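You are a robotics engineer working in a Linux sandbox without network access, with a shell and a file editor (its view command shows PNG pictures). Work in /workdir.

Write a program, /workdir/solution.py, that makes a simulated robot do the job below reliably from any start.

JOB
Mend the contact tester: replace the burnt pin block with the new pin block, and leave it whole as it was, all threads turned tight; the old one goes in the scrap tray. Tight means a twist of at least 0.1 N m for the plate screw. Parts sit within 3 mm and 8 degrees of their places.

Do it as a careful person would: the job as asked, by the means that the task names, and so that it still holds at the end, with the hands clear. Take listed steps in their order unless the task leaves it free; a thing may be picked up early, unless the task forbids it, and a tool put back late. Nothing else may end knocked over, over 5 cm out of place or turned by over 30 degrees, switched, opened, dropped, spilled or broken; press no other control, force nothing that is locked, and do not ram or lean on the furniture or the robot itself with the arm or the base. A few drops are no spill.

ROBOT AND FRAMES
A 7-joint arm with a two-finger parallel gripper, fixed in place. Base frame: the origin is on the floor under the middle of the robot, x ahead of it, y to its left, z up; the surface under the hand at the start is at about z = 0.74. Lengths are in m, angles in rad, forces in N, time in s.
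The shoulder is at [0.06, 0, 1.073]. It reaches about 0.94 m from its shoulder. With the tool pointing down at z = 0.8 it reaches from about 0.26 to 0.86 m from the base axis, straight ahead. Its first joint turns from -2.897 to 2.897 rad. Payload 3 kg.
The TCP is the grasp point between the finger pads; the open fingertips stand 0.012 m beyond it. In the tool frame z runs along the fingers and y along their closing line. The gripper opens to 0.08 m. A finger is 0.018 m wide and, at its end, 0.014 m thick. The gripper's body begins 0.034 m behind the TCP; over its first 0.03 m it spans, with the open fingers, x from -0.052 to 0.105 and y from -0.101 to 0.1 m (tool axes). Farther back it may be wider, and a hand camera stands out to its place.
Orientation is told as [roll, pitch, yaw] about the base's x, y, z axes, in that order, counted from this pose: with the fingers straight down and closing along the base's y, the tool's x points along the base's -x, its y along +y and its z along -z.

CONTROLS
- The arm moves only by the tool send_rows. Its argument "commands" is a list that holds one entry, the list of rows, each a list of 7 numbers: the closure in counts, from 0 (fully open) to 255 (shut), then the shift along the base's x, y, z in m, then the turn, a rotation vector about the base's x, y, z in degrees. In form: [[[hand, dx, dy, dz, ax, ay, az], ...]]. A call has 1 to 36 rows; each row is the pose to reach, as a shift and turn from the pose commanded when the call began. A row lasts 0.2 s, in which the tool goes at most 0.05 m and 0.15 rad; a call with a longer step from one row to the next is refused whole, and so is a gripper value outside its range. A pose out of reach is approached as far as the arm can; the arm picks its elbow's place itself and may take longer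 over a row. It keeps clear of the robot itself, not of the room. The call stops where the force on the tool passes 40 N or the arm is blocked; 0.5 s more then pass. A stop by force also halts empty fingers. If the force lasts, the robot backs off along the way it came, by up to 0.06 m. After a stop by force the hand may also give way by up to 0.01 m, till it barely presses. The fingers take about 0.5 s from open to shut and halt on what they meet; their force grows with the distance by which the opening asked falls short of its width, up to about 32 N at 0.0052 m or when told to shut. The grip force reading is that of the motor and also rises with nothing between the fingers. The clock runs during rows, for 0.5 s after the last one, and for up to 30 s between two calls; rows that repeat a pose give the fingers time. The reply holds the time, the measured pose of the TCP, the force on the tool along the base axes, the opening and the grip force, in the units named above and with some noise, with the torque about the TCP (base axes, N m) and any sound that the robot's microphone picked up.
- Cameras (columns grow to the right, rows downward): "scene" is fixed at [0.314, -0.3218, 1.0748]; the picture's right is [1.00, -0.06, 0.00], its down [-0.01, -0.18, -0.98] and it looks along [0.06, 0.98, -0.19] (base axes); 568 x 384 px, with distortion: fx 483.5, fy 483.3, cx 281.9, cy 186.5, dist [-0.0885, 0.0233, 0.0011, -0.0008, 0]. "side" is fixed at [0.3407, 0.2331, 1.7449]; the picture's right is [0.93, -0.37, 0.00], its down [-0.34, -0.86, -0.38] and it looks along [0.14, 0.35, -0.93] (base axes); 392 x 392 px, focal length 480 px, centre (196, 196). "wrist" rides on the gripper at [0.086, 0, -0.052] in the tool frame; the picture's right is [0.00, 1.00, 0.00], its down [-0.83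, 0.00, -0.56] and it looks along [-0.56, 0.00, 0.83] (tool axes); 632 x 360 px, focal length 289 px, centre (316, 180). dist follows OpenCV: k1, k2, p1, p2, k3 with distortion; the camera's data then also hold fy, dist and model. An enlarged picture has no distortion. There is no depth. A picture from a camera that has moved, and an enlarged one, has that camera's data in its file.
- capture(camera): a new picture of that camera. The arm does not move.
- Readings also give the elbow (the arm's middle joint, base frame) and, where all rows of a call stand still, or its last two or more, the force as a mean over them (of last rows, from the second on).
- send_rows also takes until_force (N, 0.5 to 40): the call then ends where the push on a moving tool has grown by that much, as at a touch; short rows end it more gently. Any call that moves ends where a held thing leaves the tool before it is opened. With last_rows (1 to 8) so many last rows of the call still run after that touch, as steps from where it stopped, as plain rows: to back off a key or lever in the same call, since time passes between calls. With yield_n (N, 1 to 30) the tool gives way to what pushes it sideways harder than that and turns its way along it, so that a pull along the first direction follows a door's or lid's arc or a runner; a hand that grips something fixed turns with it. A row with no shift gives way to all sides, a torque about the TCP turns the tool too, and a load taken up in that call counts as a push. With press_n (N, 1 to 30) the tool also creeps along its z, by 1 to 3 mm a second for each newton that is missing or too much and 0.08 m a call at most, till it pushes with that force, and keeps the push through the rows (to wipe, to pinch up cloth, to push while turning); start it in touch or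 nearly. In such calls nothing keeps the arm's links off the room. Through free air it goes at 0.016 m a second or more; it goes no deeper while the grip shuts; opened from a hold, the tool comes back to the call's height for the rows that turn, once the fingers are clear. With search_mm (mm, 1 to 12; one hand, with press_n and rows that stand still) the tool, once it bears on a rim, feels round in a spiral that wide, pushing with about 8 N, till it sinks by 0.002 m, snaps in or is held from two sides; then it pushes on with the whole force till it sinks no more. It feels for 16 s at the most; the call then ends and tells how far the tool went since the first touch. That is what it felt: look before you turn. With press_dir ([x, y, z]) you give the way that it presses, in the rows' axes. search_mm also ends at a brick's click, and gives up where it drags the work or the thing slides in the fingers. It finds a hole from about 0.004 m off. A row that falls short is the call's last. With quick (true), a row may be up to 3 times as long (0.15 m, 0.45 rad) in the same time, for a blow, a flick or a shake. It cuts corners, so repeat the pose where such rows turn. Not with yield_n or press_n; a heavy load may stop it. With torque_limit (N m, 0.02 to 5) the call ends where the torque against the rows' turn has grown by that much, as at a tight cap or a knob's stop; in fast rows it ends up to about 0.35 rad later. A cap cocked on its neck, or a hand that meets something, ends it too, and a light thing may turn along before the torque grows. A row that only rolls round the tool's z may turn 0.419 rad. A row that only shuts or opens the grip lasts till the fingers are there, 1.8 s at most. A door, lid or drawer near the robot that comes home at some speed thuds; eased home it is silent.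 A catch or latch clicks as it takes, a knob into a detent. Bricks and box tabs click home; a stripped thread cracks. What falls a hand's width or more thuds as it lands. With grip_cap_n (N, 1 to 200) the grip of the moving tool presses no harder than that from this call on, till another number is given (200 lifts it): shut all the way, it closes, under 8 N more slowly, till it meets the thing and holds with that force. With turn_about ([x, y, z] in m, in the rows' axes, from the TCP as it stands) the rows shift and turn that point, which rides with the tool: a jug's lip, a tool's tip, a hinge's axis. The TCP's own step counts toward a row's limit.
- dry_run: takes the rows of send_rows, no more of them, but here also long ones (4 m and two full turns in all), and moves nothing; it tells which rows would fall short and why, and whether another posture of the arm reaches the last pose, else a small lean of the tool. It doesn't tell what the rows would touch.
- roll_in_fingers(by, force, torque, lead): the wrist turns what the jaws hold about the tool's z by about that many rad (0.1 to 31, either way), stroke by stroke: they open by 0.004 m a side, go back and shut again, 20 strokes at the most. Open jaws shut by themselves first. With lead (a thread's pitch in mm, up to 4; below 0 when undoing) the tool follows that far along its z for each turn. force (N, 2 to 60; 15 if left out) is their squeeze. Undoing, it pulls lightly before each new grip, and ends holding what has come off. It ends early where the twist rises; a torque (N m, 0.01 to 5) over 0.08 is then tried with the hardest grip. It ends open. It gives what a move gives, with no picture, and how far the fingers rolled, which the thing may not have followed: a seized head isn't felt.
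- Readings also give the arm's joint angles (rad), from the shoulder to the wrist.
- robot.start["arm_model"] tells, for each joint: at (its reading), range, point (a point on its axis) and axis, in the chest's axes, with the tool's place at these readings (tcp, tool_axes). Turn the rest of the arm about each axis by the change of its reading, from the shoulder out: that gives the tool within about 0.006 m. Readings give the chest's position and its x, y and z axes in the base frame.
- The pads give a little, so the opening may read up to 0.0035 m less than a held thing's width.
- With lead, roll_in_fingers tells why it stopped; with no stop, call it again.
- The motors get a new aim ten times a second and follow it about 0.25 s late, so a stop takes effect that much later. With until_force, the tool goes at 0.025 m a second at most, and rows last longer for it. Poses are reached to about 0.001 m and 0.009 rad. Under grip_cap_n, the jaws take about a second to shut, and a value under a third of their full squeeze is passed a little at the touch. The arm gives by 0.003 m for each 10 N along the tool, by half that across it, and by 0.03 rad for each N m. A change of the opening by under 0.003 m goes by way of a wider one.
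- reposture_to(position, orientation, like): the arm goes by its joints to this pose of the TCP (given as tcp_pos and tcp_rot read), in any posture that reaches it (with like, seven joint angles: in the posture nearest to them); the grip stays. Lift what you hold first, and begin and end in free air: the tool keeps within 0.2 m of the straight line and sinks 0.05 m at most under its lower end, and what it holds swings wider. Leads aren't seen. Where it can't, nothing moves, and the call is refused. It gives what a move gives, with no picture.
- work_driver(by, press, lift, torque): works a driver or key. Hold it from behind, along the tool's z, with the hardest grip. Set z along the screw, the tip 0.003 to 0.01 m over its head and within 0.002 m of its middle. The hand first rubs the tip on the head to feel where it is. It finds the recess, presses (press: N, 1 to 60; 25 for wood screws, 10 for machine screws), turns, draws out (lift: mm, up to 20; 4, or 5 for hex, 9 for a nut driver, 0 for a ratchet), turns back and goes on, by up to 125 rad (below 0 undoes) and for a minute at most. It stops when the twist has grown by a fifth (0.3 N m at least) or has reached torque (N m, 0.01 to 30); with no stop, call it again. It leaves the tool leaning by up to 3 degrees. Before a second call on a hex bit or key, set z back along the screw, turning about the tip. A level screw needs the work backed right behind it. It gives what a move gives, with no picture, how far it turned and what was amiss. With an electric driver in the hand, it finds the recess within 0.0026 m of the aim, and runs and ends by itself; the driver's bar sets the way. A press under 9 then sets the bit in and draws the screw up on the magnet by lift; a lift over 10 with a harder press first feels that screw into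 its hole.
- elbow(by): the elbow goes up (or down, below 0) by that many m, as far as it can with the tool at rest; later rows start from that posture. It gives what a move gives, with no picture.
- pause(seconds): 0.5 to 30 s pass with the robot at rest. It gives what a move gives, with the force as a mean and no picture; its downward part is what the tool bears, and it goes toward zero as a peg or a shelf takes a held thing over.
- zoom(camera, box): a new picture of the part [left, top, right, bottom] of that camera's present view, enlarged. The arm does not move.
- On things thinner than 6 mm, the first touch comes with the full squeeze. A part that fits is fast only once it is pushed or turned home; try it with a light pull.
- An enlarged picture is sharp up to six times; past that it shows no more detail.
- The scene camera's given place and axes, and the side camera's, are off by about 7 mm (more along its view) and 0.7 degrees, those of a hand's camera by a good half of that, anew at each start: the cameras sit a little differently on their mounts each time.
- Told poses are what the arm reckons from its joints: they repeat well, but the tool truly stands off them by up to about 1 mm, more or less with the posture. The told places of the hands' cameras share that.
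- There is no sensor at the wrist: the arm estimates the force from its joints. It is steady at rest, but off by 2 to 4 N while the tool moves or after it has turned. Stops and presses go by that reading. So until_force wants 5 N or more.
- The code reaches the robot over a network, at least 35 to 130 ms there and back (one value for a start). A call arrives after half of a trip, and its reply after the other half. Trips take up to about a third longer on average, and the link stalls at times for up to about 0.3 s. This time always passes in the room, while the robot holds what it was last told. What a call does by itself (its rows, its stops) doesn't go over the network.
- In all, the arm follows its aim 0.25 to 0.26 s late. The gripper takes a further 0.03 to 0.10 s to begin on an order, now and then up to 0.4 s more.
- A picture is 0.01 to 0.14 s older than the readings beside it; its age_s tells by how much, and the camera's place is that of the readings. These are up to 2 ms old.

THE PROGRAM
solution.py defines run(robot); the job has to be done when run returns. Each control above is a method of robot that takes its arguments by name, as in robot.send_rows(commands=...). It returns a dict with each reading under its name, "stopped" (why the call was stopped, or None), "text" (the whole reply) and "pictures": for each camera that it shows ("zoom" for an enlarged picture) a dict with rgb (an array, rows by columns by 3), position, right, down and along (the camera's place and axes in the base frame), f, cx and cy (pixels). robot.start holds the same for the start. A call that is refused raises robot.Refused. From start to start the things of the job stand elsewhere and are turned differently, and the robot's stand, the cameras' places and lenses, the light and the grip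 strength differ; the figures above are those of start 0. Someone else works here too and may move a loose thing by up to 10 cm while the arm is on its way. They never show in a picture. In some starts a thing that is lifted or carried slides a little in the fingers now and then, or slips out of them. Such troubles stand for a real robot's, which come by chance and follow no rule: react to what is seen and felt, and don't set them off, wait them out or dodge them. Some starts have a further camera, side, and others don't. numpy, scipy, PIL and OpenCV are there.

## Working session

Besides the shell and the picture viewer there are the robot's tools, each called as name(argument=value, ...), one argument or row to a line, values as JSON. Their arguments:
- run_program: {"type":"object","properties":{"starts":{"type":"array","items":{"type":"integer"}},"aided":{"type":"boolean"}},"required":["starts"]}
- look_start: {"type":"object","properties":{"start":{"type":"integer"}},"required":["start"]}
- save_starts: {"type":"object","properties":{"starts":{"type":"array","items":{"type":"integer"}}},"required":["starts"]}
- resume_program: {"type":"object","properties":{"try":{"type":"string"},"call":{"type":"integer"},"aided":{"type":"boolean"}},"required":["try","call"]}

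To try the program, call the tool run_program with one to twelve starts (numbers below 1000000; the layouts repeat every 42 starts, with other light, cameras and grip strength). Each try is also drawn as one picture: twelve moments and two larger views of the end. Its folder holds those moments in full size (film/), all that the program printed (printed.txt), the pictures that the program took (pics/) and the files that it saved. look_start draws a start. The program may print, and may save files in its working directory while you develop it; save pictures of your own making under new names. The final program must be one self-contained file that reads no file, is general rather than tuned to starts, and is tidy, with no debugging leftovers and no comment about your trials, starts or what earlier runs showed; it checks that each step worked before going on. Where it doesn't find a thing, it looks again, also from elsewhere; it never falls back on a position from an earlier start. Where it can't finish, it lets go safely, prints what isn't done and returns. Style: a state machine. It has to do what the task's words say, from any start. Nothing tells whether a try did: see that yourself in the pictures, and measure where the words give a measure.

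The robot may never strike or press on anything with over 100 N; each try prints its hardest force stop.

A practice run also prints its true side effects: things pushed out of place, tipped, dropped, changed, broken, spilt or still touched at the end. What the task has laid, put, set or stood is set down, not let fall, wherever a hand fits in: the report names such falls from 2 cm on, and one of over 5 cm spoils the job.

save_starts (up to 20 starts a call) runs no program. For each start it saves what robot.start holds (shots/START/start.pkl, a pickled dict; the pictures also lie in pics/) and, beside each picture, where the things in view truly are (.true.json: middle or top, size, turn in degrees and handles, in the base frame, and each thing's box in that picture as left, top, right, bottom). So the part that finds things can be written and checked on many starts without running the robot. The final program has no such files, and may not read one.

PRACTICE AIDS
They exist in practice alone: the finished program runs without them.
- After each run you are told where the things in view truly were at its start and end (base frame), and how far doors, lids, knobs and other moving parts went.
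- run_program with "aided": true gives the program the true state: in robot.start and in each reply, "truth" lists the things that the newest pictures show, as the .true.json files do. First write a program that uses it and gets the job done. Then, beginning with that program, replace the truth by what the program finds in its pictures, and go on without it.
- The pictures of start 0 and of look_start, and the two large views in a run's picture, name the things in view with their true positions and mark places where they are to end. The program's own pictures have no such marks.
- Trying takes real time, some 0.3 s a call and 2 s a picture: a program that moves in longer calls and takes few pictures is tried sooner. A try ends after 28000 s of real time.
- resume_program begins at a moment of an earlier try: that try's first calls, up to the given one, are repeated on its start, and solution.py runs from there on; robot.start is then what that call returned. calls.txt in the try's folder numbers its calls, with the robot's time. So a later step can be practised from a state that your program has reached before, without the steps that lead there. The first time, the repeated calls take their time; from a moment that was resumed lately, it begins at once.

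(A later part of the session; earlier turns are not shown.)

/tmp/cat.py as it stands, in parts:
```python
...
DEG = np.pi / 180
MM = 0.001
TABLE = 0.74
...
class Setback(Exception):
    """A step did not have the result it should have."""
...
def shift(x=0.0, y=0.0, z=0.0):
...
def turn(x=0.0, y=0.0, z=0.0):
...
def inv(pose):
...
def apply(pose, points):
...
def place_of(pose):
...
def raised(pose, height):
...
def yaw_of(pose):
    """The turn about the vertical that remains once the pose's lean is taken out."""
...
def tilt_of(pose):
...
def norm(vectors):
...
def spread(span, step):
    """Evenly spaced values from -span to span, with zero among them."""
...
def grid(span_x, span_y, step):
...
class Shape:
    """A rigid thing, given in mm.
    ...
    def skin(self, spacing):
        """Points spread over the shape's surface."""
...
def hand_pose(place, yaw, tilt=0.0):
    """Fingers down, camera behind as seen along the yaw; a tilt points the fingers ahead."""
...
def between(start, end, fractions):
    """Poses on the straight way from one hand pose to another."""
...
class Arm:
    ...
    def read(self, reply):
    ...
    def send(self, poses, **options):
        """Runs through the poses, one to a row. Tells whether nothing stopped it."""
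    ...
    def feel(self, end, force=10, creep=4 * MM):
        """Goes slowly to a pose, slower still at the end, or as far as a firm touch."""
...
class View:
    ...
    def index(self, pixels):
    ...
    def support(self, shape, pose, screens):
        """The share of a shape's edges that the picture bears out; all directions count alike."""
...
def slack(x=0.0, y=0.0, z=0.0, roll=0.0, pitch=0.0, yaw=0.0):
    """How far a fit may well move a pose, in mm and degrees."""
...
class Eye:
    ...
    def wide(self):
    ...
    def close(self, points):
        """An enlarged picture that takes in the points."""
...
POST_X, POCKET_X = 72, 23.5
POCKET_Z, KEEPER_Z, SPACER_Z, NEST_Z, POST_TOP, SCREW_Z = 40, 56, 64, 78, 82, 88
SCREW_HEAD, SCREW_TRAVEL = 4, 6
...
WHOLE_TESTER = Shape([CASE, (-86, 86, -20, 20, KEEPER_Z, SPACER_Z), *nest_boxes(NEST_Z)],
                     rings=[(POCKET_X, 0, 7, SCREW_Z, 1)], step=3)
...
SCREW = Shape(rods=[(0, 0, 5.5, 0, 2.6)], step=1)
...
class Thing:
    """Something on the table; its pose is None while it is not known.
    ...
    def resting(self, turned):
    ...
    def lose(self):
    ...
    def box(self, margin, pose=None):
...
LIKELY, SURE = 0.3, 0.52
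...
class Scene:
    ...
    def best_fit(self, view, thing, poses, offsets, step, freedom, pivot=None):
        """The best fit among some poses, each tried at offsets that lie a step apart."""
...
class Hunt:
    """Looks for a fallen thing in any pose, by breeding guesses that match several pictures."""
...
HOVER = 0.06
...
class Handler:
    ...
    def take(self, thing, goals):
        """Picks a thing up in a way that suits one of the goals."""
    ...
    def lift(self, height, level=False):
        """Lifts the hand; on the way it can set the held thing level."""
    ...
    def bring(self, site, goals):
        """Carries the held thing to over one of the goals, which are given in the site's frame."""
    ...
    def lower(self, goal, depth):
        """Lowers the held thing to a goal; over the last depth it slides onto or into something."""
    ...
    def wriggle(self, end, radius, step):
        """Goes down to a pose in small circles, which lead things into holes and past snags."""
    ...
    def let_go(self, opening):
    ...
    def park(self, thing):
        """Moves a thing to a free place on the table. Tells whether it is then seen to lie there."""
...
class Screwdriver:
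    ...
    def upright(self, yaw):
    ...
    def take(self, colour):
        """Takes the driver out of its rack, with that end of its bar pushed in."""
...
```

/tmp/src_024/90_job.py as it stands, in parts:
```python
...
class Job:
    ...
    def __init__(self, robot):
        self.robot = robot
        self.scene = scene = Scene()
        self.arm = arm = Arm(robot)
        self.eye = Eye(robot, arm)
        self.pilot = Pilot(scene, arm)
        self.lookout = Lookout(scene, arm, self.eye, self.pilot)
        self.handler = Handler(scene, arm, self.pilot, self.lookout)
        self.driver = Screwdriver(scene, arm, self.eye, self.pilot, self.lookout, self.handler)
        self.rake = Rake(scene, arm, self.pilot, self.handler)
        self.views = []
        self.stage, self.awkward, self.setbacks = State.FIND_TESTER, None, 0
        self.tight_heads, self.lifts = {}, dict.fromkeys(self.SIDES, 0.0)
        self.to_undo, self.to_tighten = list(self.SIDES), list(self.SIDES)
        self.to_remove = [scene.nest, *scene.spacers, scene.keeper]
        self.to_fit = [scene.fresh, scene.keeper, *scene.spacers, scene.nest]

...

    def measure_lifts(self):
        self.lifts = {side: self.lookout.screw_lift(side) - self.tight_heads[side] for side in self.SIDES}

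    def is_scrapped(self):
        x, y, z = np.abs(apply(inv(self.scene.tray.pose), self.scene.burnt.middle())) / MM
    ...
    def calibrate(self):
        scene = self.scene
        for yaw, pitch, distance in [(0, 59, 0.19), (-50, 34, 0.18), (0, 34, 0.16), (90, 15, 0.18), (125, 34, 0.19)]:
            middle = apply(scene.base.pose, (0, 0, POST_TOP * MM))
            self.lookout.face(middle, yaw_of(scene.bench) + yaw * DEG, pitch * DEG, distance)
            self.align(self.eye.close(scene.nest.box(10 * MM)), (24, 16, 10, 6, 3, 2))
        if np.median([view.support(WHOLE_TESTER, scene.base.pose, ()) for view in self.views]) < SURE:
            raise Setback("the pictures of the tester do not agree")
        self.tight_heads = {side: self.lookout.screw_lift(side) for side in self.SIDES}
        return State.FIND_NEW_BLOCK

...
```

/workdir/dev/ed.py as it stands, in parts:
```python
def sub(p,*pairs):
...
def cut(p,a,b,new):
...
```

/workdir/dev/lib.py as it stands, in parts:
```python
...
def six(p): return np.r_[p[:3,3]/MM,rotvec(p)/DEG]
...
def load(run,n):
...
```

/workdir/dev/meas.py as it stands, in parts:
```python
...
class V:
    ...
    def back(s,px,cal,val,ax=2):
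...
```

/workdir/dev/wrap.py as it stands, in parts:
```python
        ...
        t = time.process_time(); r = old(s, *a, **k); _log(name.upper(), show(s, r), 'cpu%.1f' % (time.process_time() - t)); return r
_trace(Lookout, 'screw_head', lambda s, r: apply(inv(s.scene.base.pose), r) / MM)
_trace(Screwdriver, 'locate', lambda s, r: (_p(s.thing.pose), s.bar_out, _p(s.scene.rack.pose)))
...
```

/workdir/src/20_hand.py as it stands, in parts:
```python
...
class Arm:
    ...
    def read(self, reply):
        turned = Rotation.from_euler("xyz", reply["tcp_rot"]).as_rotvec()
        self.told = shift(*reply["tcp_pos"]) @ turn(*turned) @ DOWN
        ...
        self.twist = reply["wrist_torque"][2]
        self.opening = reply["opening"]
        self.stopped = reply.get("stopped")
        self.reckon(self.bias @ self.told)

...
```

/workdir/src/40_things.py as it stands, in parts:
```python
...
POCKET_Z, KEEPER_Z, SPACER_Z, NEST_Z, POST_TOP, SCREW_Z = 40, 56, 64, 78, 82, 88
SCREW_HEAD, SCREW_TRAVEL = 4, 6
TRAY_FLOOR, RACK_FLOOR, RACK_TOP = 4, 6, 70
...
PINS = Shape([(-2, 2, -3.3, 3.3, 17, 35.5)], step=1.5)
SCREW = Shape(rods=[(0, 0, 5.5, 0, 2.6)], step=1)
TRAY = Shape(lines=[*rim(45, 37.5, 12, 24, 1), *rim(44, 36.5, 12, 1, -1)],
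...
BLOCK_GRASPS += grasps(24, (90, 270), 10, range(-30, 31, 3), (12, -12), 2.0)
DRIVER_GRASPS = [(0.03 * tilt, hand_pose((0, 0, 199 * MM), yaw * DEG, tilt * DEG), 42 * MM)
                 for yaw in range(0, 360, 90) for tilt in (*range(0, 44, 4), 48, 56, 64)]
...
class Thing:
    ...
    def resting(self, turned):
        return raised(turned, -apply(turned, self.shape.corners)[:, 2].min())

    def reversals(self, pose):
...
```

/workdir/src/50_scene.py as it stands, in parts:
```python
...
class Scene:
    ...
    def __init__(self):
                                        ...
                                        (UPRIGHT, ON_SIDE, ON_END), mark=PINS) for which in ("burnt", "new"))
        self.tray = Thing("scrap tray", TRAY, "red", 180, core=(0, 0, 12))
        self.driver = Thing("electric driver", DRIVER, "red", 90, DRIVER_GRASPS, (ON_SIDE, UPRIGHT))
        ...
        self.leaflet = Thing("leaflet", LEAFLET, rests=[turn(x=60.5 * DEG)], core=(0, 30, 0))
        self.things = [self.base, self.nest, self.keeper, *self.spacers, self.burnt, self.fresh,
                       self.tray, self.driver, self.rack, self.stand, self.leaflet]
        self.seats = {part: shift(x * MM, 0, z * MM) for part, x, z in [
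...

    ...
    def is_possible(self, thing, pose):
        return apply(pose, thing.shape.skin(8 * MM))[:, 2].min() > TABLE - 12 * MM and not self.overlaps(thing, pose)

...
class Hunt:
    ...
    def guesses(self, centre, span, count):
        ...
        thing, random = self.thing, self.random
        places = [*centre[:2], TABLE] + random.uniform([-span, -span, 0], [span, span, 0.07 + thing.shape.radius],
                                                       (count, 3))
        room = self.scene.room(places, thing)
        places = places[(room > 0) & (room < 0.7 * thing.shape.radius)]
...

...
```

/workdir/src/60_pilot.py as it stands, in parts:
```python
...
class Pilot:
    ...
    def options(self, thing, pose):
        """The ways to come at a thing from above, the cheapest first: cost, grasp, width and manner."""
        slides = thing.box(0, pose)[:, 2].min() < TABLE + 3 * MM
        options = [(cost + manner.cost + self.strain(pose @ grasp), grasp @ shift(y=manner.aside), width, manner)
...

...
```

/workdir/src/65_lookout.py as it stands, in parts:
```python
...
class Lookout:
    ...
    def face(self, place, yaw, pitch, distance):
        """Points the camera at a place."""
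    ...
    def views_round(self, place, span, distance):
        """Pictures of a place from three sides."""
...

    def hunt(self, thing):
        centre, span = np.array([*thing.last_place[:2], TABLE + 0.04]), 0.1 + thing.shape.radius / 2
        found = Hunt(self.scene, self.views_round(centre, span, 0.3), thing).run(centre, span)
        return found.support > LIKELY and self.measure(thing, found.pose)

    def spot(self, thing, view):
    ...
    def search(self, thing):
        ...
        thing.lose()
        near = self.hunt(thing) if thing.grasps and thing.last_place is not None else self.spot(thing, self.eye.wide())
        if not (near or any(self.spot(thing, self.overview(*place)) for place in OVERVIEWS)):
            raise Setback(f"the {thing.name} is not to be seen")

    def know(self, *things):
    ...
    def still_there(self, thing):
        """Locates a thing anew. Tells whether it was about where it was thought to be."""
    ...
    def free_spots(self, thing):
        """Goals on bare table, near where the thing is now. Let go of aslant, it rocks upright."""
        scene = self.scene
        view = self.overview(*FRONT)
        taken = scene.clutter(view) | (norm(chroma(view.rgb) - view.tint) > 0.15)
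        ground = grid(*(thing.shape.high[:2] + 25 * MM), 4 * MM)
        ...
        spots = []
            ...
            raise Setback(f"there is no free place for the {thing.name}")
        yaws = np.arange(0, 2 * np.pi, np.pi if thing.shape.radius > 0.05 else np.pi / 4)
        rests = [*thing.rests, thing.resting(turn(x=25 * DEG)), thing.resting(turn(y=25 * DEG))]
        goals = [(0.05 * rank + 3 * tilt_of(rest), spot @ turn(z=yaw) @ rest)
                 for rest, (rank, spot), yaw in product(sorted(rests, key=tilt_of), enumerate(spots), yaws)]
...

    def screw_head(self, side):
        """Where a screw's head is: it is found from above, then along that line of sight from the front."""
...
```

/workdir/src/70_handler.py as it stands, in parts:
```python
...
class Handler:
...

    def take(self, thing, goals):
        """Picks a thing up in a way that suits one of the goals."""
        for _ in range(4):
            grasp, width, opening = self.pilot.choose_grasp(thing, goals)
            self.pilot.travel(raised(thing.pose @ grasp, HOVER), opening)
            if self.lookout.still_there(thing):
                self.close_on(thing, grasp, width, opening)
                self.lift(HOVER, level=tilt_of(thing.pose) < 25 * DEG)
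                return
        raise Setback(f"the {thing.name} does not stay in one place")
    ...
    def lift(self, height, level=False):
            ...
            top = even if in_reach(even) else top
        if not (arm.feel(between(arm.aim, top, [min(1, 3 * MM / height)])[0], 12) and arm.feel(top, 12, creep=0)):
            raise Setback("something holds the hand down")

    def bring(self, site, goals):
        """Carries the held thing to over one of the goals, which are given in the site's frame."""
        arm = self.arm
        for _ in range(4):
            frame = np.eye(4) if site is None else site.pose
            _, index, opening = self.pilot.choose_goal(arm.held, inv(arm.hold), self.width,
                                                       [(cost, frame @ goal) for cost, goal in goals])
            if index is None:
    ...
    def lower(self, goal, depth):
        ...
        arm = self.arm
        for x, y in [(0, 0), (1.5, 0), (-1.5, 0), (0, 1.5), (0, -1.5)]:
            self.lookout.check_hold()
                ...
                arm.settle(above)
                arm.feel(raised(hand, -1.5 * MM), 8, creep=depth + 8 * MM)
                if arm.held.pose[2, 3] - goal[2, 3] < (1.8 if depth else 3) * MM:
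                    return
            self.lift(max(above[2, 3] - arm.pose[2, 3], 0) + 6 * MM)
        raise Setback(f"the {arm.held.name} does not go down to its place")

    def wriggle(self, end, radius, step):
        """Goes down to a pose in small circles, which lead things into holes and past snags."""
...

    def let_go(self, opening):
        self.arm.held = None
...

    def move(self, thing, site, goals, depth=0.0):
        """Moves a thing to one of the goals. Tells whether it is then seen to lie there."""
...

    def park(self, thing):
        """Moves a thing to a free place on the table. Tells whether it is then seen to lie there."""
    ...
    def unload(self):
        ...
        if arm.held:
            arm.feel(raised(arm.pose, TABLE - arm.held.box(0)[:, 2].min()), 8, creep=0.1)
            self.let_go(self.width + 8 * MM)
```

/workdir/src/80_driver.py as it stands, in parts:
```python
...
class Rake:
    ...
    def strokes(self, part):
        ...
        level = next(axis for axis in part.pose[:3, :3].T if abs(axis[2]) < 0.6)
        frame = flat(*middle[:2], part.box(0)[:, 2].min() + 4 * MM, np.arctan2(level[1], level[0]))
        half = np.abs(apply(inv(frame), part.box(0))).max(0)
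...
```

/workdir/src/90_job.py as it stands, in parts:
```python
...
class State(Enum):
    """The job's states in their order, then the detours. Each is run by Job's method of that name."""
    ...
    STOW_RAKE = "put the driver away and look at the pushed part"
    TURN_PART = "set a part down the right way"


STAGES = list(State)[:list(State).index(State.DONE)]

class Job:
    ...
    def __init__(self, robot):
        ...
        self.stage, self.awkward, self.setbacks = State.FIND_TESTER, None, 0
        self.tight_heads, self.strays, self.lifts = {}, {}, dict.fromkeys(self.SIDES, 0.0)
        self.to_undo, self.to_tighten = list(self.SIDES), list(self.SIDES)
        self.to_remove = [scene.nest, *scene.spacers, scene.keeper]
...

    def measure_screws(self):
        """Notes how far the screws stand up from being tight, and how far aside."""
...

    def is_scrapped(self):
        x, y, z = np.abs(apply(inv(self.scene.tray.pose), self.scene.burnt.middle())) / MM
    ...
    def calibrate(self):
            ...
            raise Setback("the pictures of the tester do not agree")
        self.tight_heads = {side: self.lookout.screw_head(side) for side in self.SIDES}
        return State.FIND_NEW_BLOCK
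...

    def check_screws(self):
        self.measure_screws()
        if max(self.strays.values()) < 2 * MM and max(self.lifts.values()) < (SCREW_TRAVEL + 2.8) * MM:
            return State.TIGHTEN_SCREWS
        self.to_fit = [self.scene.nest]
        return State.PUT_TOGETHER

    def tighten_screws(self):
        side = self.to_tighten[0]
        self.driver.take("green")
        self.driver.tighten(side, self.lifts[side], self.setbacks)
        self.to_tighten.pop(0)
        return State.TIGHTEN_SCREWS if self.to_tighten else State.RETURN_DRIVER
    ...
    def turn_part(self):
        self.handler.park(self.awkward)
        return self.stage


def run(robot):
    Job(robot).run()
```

View /workdir/pics/a.png

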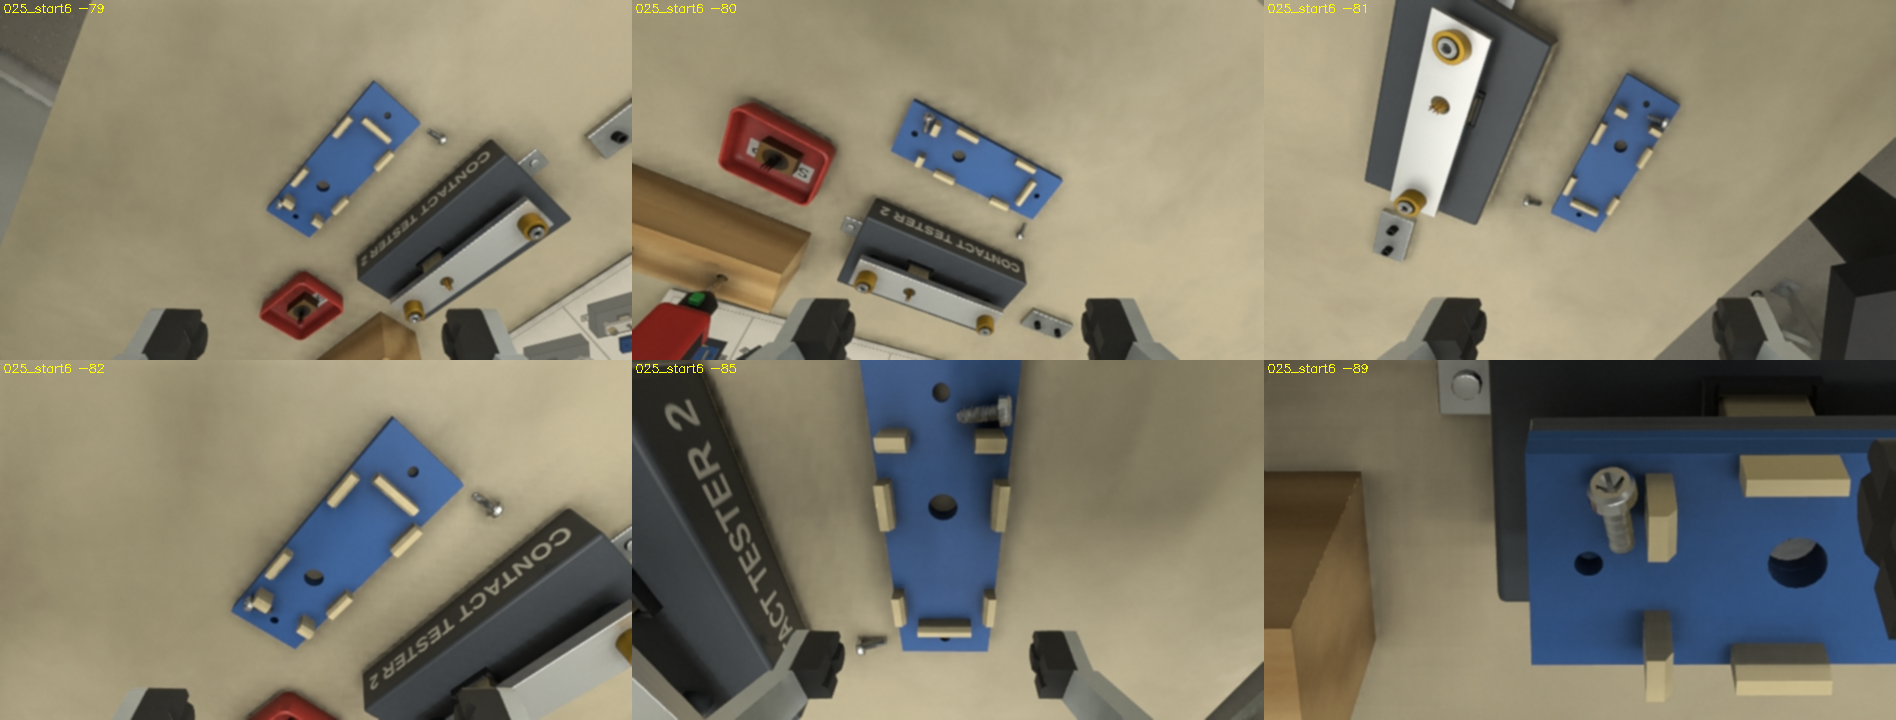

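```bash
cd /workdir/dev; python - <<'E'
from ed import *
old=open('/tmp/src_024/65_lookout.py').read(); s=open('../src/65_lookout.py').read()
s=s[:s.index('    def screw_head')]+'''    def screw_head(self, side, pitch, offsets, freedom):
        """How far a screw's head is from its seat, as seen at a pitch; None if it is at none of the offsets."""
        seat = self.scene.base.pose @ shift(side * POST_X * MM, 0, SCREW_Z * MM)
        head = Thing("screw head", HEAD, period=1)
        for yaw in (0, 30 * DEG):
            self.face(place_of(seat), yaw_of(self.scene.bench) + yaw, pitch, 0.16)
            view = self.eye.close(head.box(15 * MM, seat))
            found = self.scene.best_fit(view, head, [seat], offsets, 0.25 * MM, freedom)
            if found.support > LIKELY:
                return place_of(found.pose) - place_of(seat)
        return None

    def screw_lift(self, side):
        """How far a screw's head stands above the nest plate."""
        offset = self.screw_head(side, 60 * DEG, np.outer(np.arange(-1, 11, 0.25), [0, 0, MM]), slack(0.15, 0.15, 1))
        if offset is None:
            raise Setback("a plate screw is not to be seen")
        return offset[2]

    def screw_stray(self, side):
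        """How far aside a loose screw's head stands; infinite if the screw is gone."""
        offsets = grid(9 * MM, 9 * MM, 0.5 * MM) + [0, 0, SCREW_TRAVEL * MM]
        offset = self.screw_head(side, 15 * DEG, offsets, slack(1, 1))
        return np.inf if offset is None else norm(offset[:2])


'''
open('../src/65_lookout.py','w').write(s)
sub('65',('''        yaws = np.arange(0, 2 * np.pi, np.pi if thing.shape.radius > 0.05 else np.pi / 4)
        rests = [*thing.rests, thing.resting(turn(x=25 * DEG)), thing.resting(turn(y=25 * DEG))]
''','''        small = thing.shape.radius < 0.05
        yaws = np.arange(0, 2 * np.pi, np.pi / 4 if small else np.pi)
        rests = thing.rests + [thing.resting(turn(*axis)) for axis in np.eye(2) * 25 * DEG if small]
'''),("Let go of aslant, it rocks upright.","A small thing let go of aslant rocks to rest."),
('''    def hunt(self, thing):
        centre, span = np.array([*thing.last_place[:2], TABLE + 0.04]), 0.1 + thing.shape.radius / 2
        found = Hunt(self.scene, self.views_round(centre, span, 0.3), thing).run(centre, span)
''','''    def hunt(self, thing, centre, span):
        found = Hunt(self.scene, self.views_round(centre, span, min(0.3, 0.14 + 2 * span)), thing).run(centre, span)
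'''),
('''        near = self.hunt(thing) if thing.grasps and thing.last_place is not None else self.spot(thing, self.eye.wide())
''','''        if thing.grasps and thing.last_place is not None:
            near = self.hunt(thing, np.array([*thing.last_place[:2], TABLE + 0.04]), 0.1 + thing.shape.radius / 2)
        else:
            near = self.spot(thing, self.eye.wide())
'''))
sub('40',("SCREW = Shape(rods=[(0, 0, 5.5, 0, 2.6)], step=1)","HEAD = Shape(rods=[(0, 0, 5.5, 0, 2.6)], step=1)\nSCREW = Shape(rods=[(0, 0, 2.5, 0.3, SHANK), (0, 0, 5.5, SHANK, SHANK + 3)], step=0.8)"),
("SCREW_HEAD, SCREW_TRAVEL = 4, 6","SHANK, SCREW_HEAD, SCREW_TRAVEL = 16, 4, 6"),
("DRIVER_GRASPS =",'''SCREW_GRASPS = [(0.02 * abs(tilt - 79) + 0.1 * abs(x),
                 hand_pose((0, 0, (SHANK + 1.5) * MM), -side * np.pi / 2, side * tilt * DEG)
                 @ shift(-side * x * MM, 0, -7.7 * MM), 11 * MM)
                for side, tilt, x in product((1, -1), (0, 45, 55, 65, 79, 93, 103, 113), (0, -3, 6.5, -6.5))]
SCREW_GRASPS += [(3 + 0.1 * abs(x), shift(z=10 * MM) @ turn(x=-79 * DEG) @ hand_pose((x * MM, 0, 9 * MM), yaw), 20 * MM)
                 for yaw, x in product((0, np.pi), (0, 5, -5))]
DRIVER_GRASPS ='''),
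('''        return raised(turned, -apply(turned, self.shape.corners)[:, 2].min())
''','''        return raised(turned, -self.lowest(turned))

    def lowest(self, pose):
        return apply(pose, self.shape.skin(self.shape.radius / 8))[:, 2].min()
'''))
sub('50',('''        self.tray = Thing''','''        self.screw = Thing("fallen screw", SCREW, None, 1, SCREW_GRASPS, [turn(x=79 * DEG)], core=(0, 0, 10))
        self.tray = Thing'''),("self.burnt, self.fresh,\n","self.burnt, self.fresh, self.screw,\n"),
("return apply(pose, thing.shape.skin(8 * MM))[:, 2].min() > TABLE","return thing.lowest(pose) > TABLE"),
('''        places = [*centre[:2], TABLE] + random.uniform([-span, -span, 0], [span, span, 0.07 + thing.shape.radius],
                                                       (count, 3))
''','''        places = centre + random.uniform([-span, -span, -0.04], [span, span, 0.03 + thing.shape.radius], (count, 3))
'''))
sub('60',("thing.box(0, pose)[:, 2].min()","thing.lowest(pose)"))
sub('80',("part.box(0)[:, 2].min()","part.lowest(part.pose)"))
sub('70',("arm.held.box(0)[:, 2].min()","arm.held.lowest(arm.held.pose)"),
('''    def take(self, thing, goals):
        """Picks a thing up in a way that suits one of the goals."""
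''','''    def take(self, thing, goals):
        self.seize(thing, goals)
        self.lift(HOVER, level=tilt_of(thing.pose) < 25 * DEG)

    def seize(self, thing, goals):
        """Takes hold of a thing in a way that suits one of the goals."""
'''),('''                self.lift(HOVER, level=tilt_of(thing.pose) < 25 * DEG)
                return''','''                return'''),
('''        if not (arm.feel(between(arm.aim, top, [min(1, 3 * MM / height)])[0], 12) and arm.feel(top, 12, creep=0)):
''','''        force, loose = 14 if arm.held else 22, between(arm.aim, top, [min(1, 3 * MM / height)])[0]
        if not (arm.feel(loose, force) and arm.feel(top, force, creep=0)):
'''),
("[(0, 0), (1.5, 0), (-1.5, 0), (0, 1.5), (0, -1.5)]","[(0, 0), (1.2, 0), (-1.2, 0), (0, 1.2), (0, -1.2)]"),
('''                arm.feel(raised(hand, -1.5 * MM), 8, creep=depth + 8 * MM)
                if arm.held.pose[2, 3] - goal[2, 3] < (1.8 if depth else 3) * MM:
                    return
''','''                if self.sink(hand, depth):
                    return
'''))
cut('70','    def wriggle(','    def let_go(','''    def sink(self, hand, depth):
        """Goes down to a pose, past any snags in small circles. Tells whether it got there."""
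        arm, end = self.arm, raised(hand, -1.5 * MM)
        arm.feel(end, 8, creep=depth + 8 * MM)
        left, before = arm.pose[2, 3] - hand[2, 3], np.inf
        while 1.8 * MM < left < min(before - MM, depth + MM):
            turns = enumerate(np.arange(left, 0, -0.4 * MM))
            arm.send([shift(*apply(turn(z=row * 60 * DEG), (MM, 0, height))) @ hand for row, height in turns],
                     until_force=15)
            arm.feel(end, 8, creep=depth + 8 * MM)
            left, before = arm.pose[2, 3] - hand[2, 3], left
        return left < (1.8 if depth else 3) * MM

    def rock(self, thing, poses):
        """Takes a thing through some poses close by, and sets it down in the last one."""
        self.seize(thing, [(0.0, poses[-1])])
        for pose in poses[:-1]:
            self.arm.feel(pose @ inv(self.arm.hold), 12, creep=10 * MM)
        self.sink(poses[-1] @ inv(self.arm.hold), 5 * MM)
        self.let_go(self.width + 14 * MM)

''')
cut('70','    def move(','    def park(','''    def put(self, thing, site, goals, depth):
        """Moves a thing to one of the goals, which it gives back."""
        self.lookout.know(site, thing)
        if self.arm.held is not thing:
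            self.take(thing, [(cost, goal if site is None else site.pose @ goal) for cost, goal in goals])
        goal, opening = self.bring(site, goals)
        self.lower(goal, depth)
        self.let_go(opening)
        return goal

    def move(self, thing, site, goals, depth=0.0):
        """Moves a thing to one of the goals. Tells whether it is then seen to lie there."""
        thing.pose = goal = self.put(thing, site, goals, depth)
        return self.lookout.still_there(thing) and (not depth or norm(place_of(thing.pose) - place_of(goal)) < 2.5 * MM)

''')
sub('70',('''        arm = self.arm
        for _ in range(4):
            frame''','''        arm = self.arm
        # Fingertips that have slid down past its foot have to let go of it a little higher.
        goals = goals + [(cost + 3, raised(goal, 2 * MM)) for cost, goal in goals]
        for _ in range(4):
            frame'''))
s=open('../src/90_job.py').read().replace('measure_screws','measure_lifts'); open('../src/90_job.py','w').write(s)
cut('90','    def measure_lifts','    def is_scrapped','''    def measure_lifts(self):
        self.lifts = {side: self.lookout.screw_lift(side) - self.tight_heads[side] for side in self.SIDES}

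''')
cut('90','    def check_screws','    def tighten_screws','''    def check_screws(self):
        strays = {side: self.lookout.screw_stray(side) for side in self.SIDES}
        self.amiss = [side for side in self.SIDES if strays[side] == np.inf]
        if self.amiss:
            return State.FETCH_SCREW
        self.amiss = [side for side in self.SIDES if strays[side] > 2.2 * MM]
        if not self.amiss:
            self.measure_lifts()
            self.amiss = [side for side in self.SIDES if self.lifts[side] > (SCREW_TRAVEL + 2.8) * MM]
        return State.RIGHT_SCREWS if self.amiss else State.TIGHTEN_SCREWS

''')
sub('90',("self.tight_heads, self.strays, self.lifts = {}, {}, dict","self.tight_heads, self.lifts = {}, dict"),
("self.lookout.screw_head(side) for","self.lookout.screw_lift(side) for"),
("self.to_undo, self.to_tighten = list(self.SIDES), list(self.SIDES)","self.to_undo, self.to_tighten, self.amiss = list(self.SIDES), list(self.SIDES), []"),
('''    TURN_PART = "set a part down the right way"
''','''    TURN_PART = "set a part down the right way"
    FETCH_SCREW = "put a fallen screw back into the nest plate"
    RIGHT_SCREWS = "let leaning screws hang straight again"
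'''),
('''        self.handler.park(self.awkward)
        return self.stage
''','''        self.handler.park(self.awkward)
        return self.stage

    def fetch_screw(self):
        scene, screw = self.scene, self.scene.screw
        seat = shift(self.amiss[0] * POST_X * MM, 0, (SCREW_Z + SCREW_TRAVEL - SHANK) * MM)
        if screw.pose is None and not self.lookout.hunt(screw, place_of(scene.base.pose @ seat), 0.04):
            screw.last_place = None
        goals = [(0.3 * height, raised(seat, height * MM) @ turn(z=yaw))
                 for height, yaw in product((1, 3.5, 6, 8.5), spread(np.pi, 15 * DEG))]
        self.handler.put(screw, scene.base, goals, 12 * MM)
        screw.lose()
        return self.stage

    def right_screws(self):
        """Lifts the nest plate only as far as a screw that its thread already holds allows."""
        nest = self.scene.nest
        seat = self.scene.base.pose @ self.scene.seats[nest]
        right, left = (13 * MM if side in self.amiss else 5 * MM for side in self.SIDES)
        tipped = raised(seat, (left + right) / 2) @ turn(y=(left - right) / (2 * POST_X * MM))
        if self.setbacks:
            self.to_fit = [nest]
            return State.PUT_TOGETHER
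        self.handler.rock(nest, [raised(seat, 4.5 * MM), tipped, raised(seat, 4.5 * MM), seat])
        return self.stage
'''),
('''        scene = self.scene
        for yaw, pitch, distance in''','''        scene = self.scene
        self.views = self.views[:3]
        for yaw, pitch, distance in'''))
sub('20',('''        self.opening = reply["opening"]
''','''        self.opening, self.clock = reply["opening"], reply["time_s"]
'''))
s=open('wrap.py').read().replace("apply(inv(s.scene.base.pose), r) / MM","r is not None and s.scene.base.pose[:3, :3].T @ r / MM"); open('wrap.py','w').write(s)
E
cd ..; ./M 025_37 38 90 "PIC" | head -3; cd dev; cat > t33.py <<'E'
from lib import *
# replay the calibration of a run
run=sys.argv[1].replace('_','_start'); ns=[int(x) for x in sys.argv[2:]]
v,S=load(run,ns[-1]+1); mount=v.d['mount']; vs=[]
for n in ns:
    v,_=load(run,n); v.pose=v.told@mount; vs.append(v)
print(six(mount),[round(v.support(WHOLE_TESTER,S.base.pose,()),2) for v in vs])
E
python t33.py 025_37 1 2 3 4 5 6 7 8;python t33.py 025_37 1 2 3 4 5 6 7 8 12 13 14 15 16 20 21 22 23 24; for s in 8 6 53 54 55 56 57 59 61 63 38; do python t33.py 025_$s 1 2 3 4 5 6 7 8; done 2>&1 | sed 's/np.float64//g'
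```

```text
 38.9 PIC 11 f659 bias [-1.1 0.2 0.2]
 41.1 PIC 12 f464 bias [-1. -0.2 0.1]
 44.7 PIC 13 f349 bias [-0.9 0.2 0.2]
[-36.84  -0.98  -1.16  -0.35  -0.05  -0.31] [np.float64(0.78), np.float64(0.84), np.float64(0.69), np.float64(0.86), np.float64(0.06), np.float64(0.75), np.float64(0.08), np.float64(0.06)]
[-32.03   4.49  -1.49  -0.39  -0.06  -0.32] [np.float64(0.77), np.float64(0.79), np.float64(0.7), np.float64(0.36), np.float64(0.06), np.float64(0.78), np.float64(0.07), np.float64(0.1), np.float64(0.39), np.float64(0.07), np.float64(0.74), np.float64(0.08), np.float64(0.08), np.float64(0.53), np.float64(0.08), np.float64(0.78), np.float64(0.08), np.float64(0.09)]
[ 2.93  1.21 -2.23  0.52 -0.39  0.08] [(0.72), (0.77), (0.73), (0.86), (0.79), (0.79), (0.77), (0.77)]
[  6.23  -2.18 -10.81  -0.45  -0.01   0.03] [(0.65), (0.79), (0.77), (0.83), (0.72), (0.81), (0.83), (0.77)]
[-2.05 -2.6   1.15  0.05  0.51 -0.12] [(0.7), (0.79), (0.69), (0.82), (0.67), (0.74), (0.82), (0.73)]
[ 0.44  0.02 -7.67  0.02 -0.11  0.6 ] [(0.71), (0.8), (0.68), (0.84), (0.74), (0.77), (0.81), (0.78)]
[-1.   -2.55 -1.48 -0.31 -0.45 -0.26] [(0.7), (0.78), (0.76), (0.82), (0.73), (0.72), (0.83), (0.73)]
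[ 3.6   0.08  5.79 -0.54  0.23  0.44] [(0.7), (0.76), (0.78), (0.85), (0.82), (0.74), (0.78), (0.77)]
[-3.08 -5.1  -2.83  0.26  0.02 -0.59] [(0.68), (0.75), (0.76), (0.82), (0.75), (0.79), (0.79), (0.74)]
[ 0.69 -0.55  1.84  0.01  0.43  0.03] [(0.71), (0.79), (0.75), (0.84), (0.8), (0.73), (0.73), (0.75)]
[ 1.32 -0.29  1.49 -0.31  0.21  0.44] [(0.66), (0.78), (0.66), (0.63), (0.79), (0.76), (0.76), (0.76)]
[-3.13  2.14  6.5  -0.3  -0.24 -0.16] [(0.7), (0.8), (0.78), (0.8), (0.82), (0.79), (0.83), (0.74)]
[ 0.57 -0.42 -3.85  0.18 -0.67  0.29] [(0.65), (0.75), (0.67), (0.85), (0.7), (0.76), (0.82), (0.73)]
```

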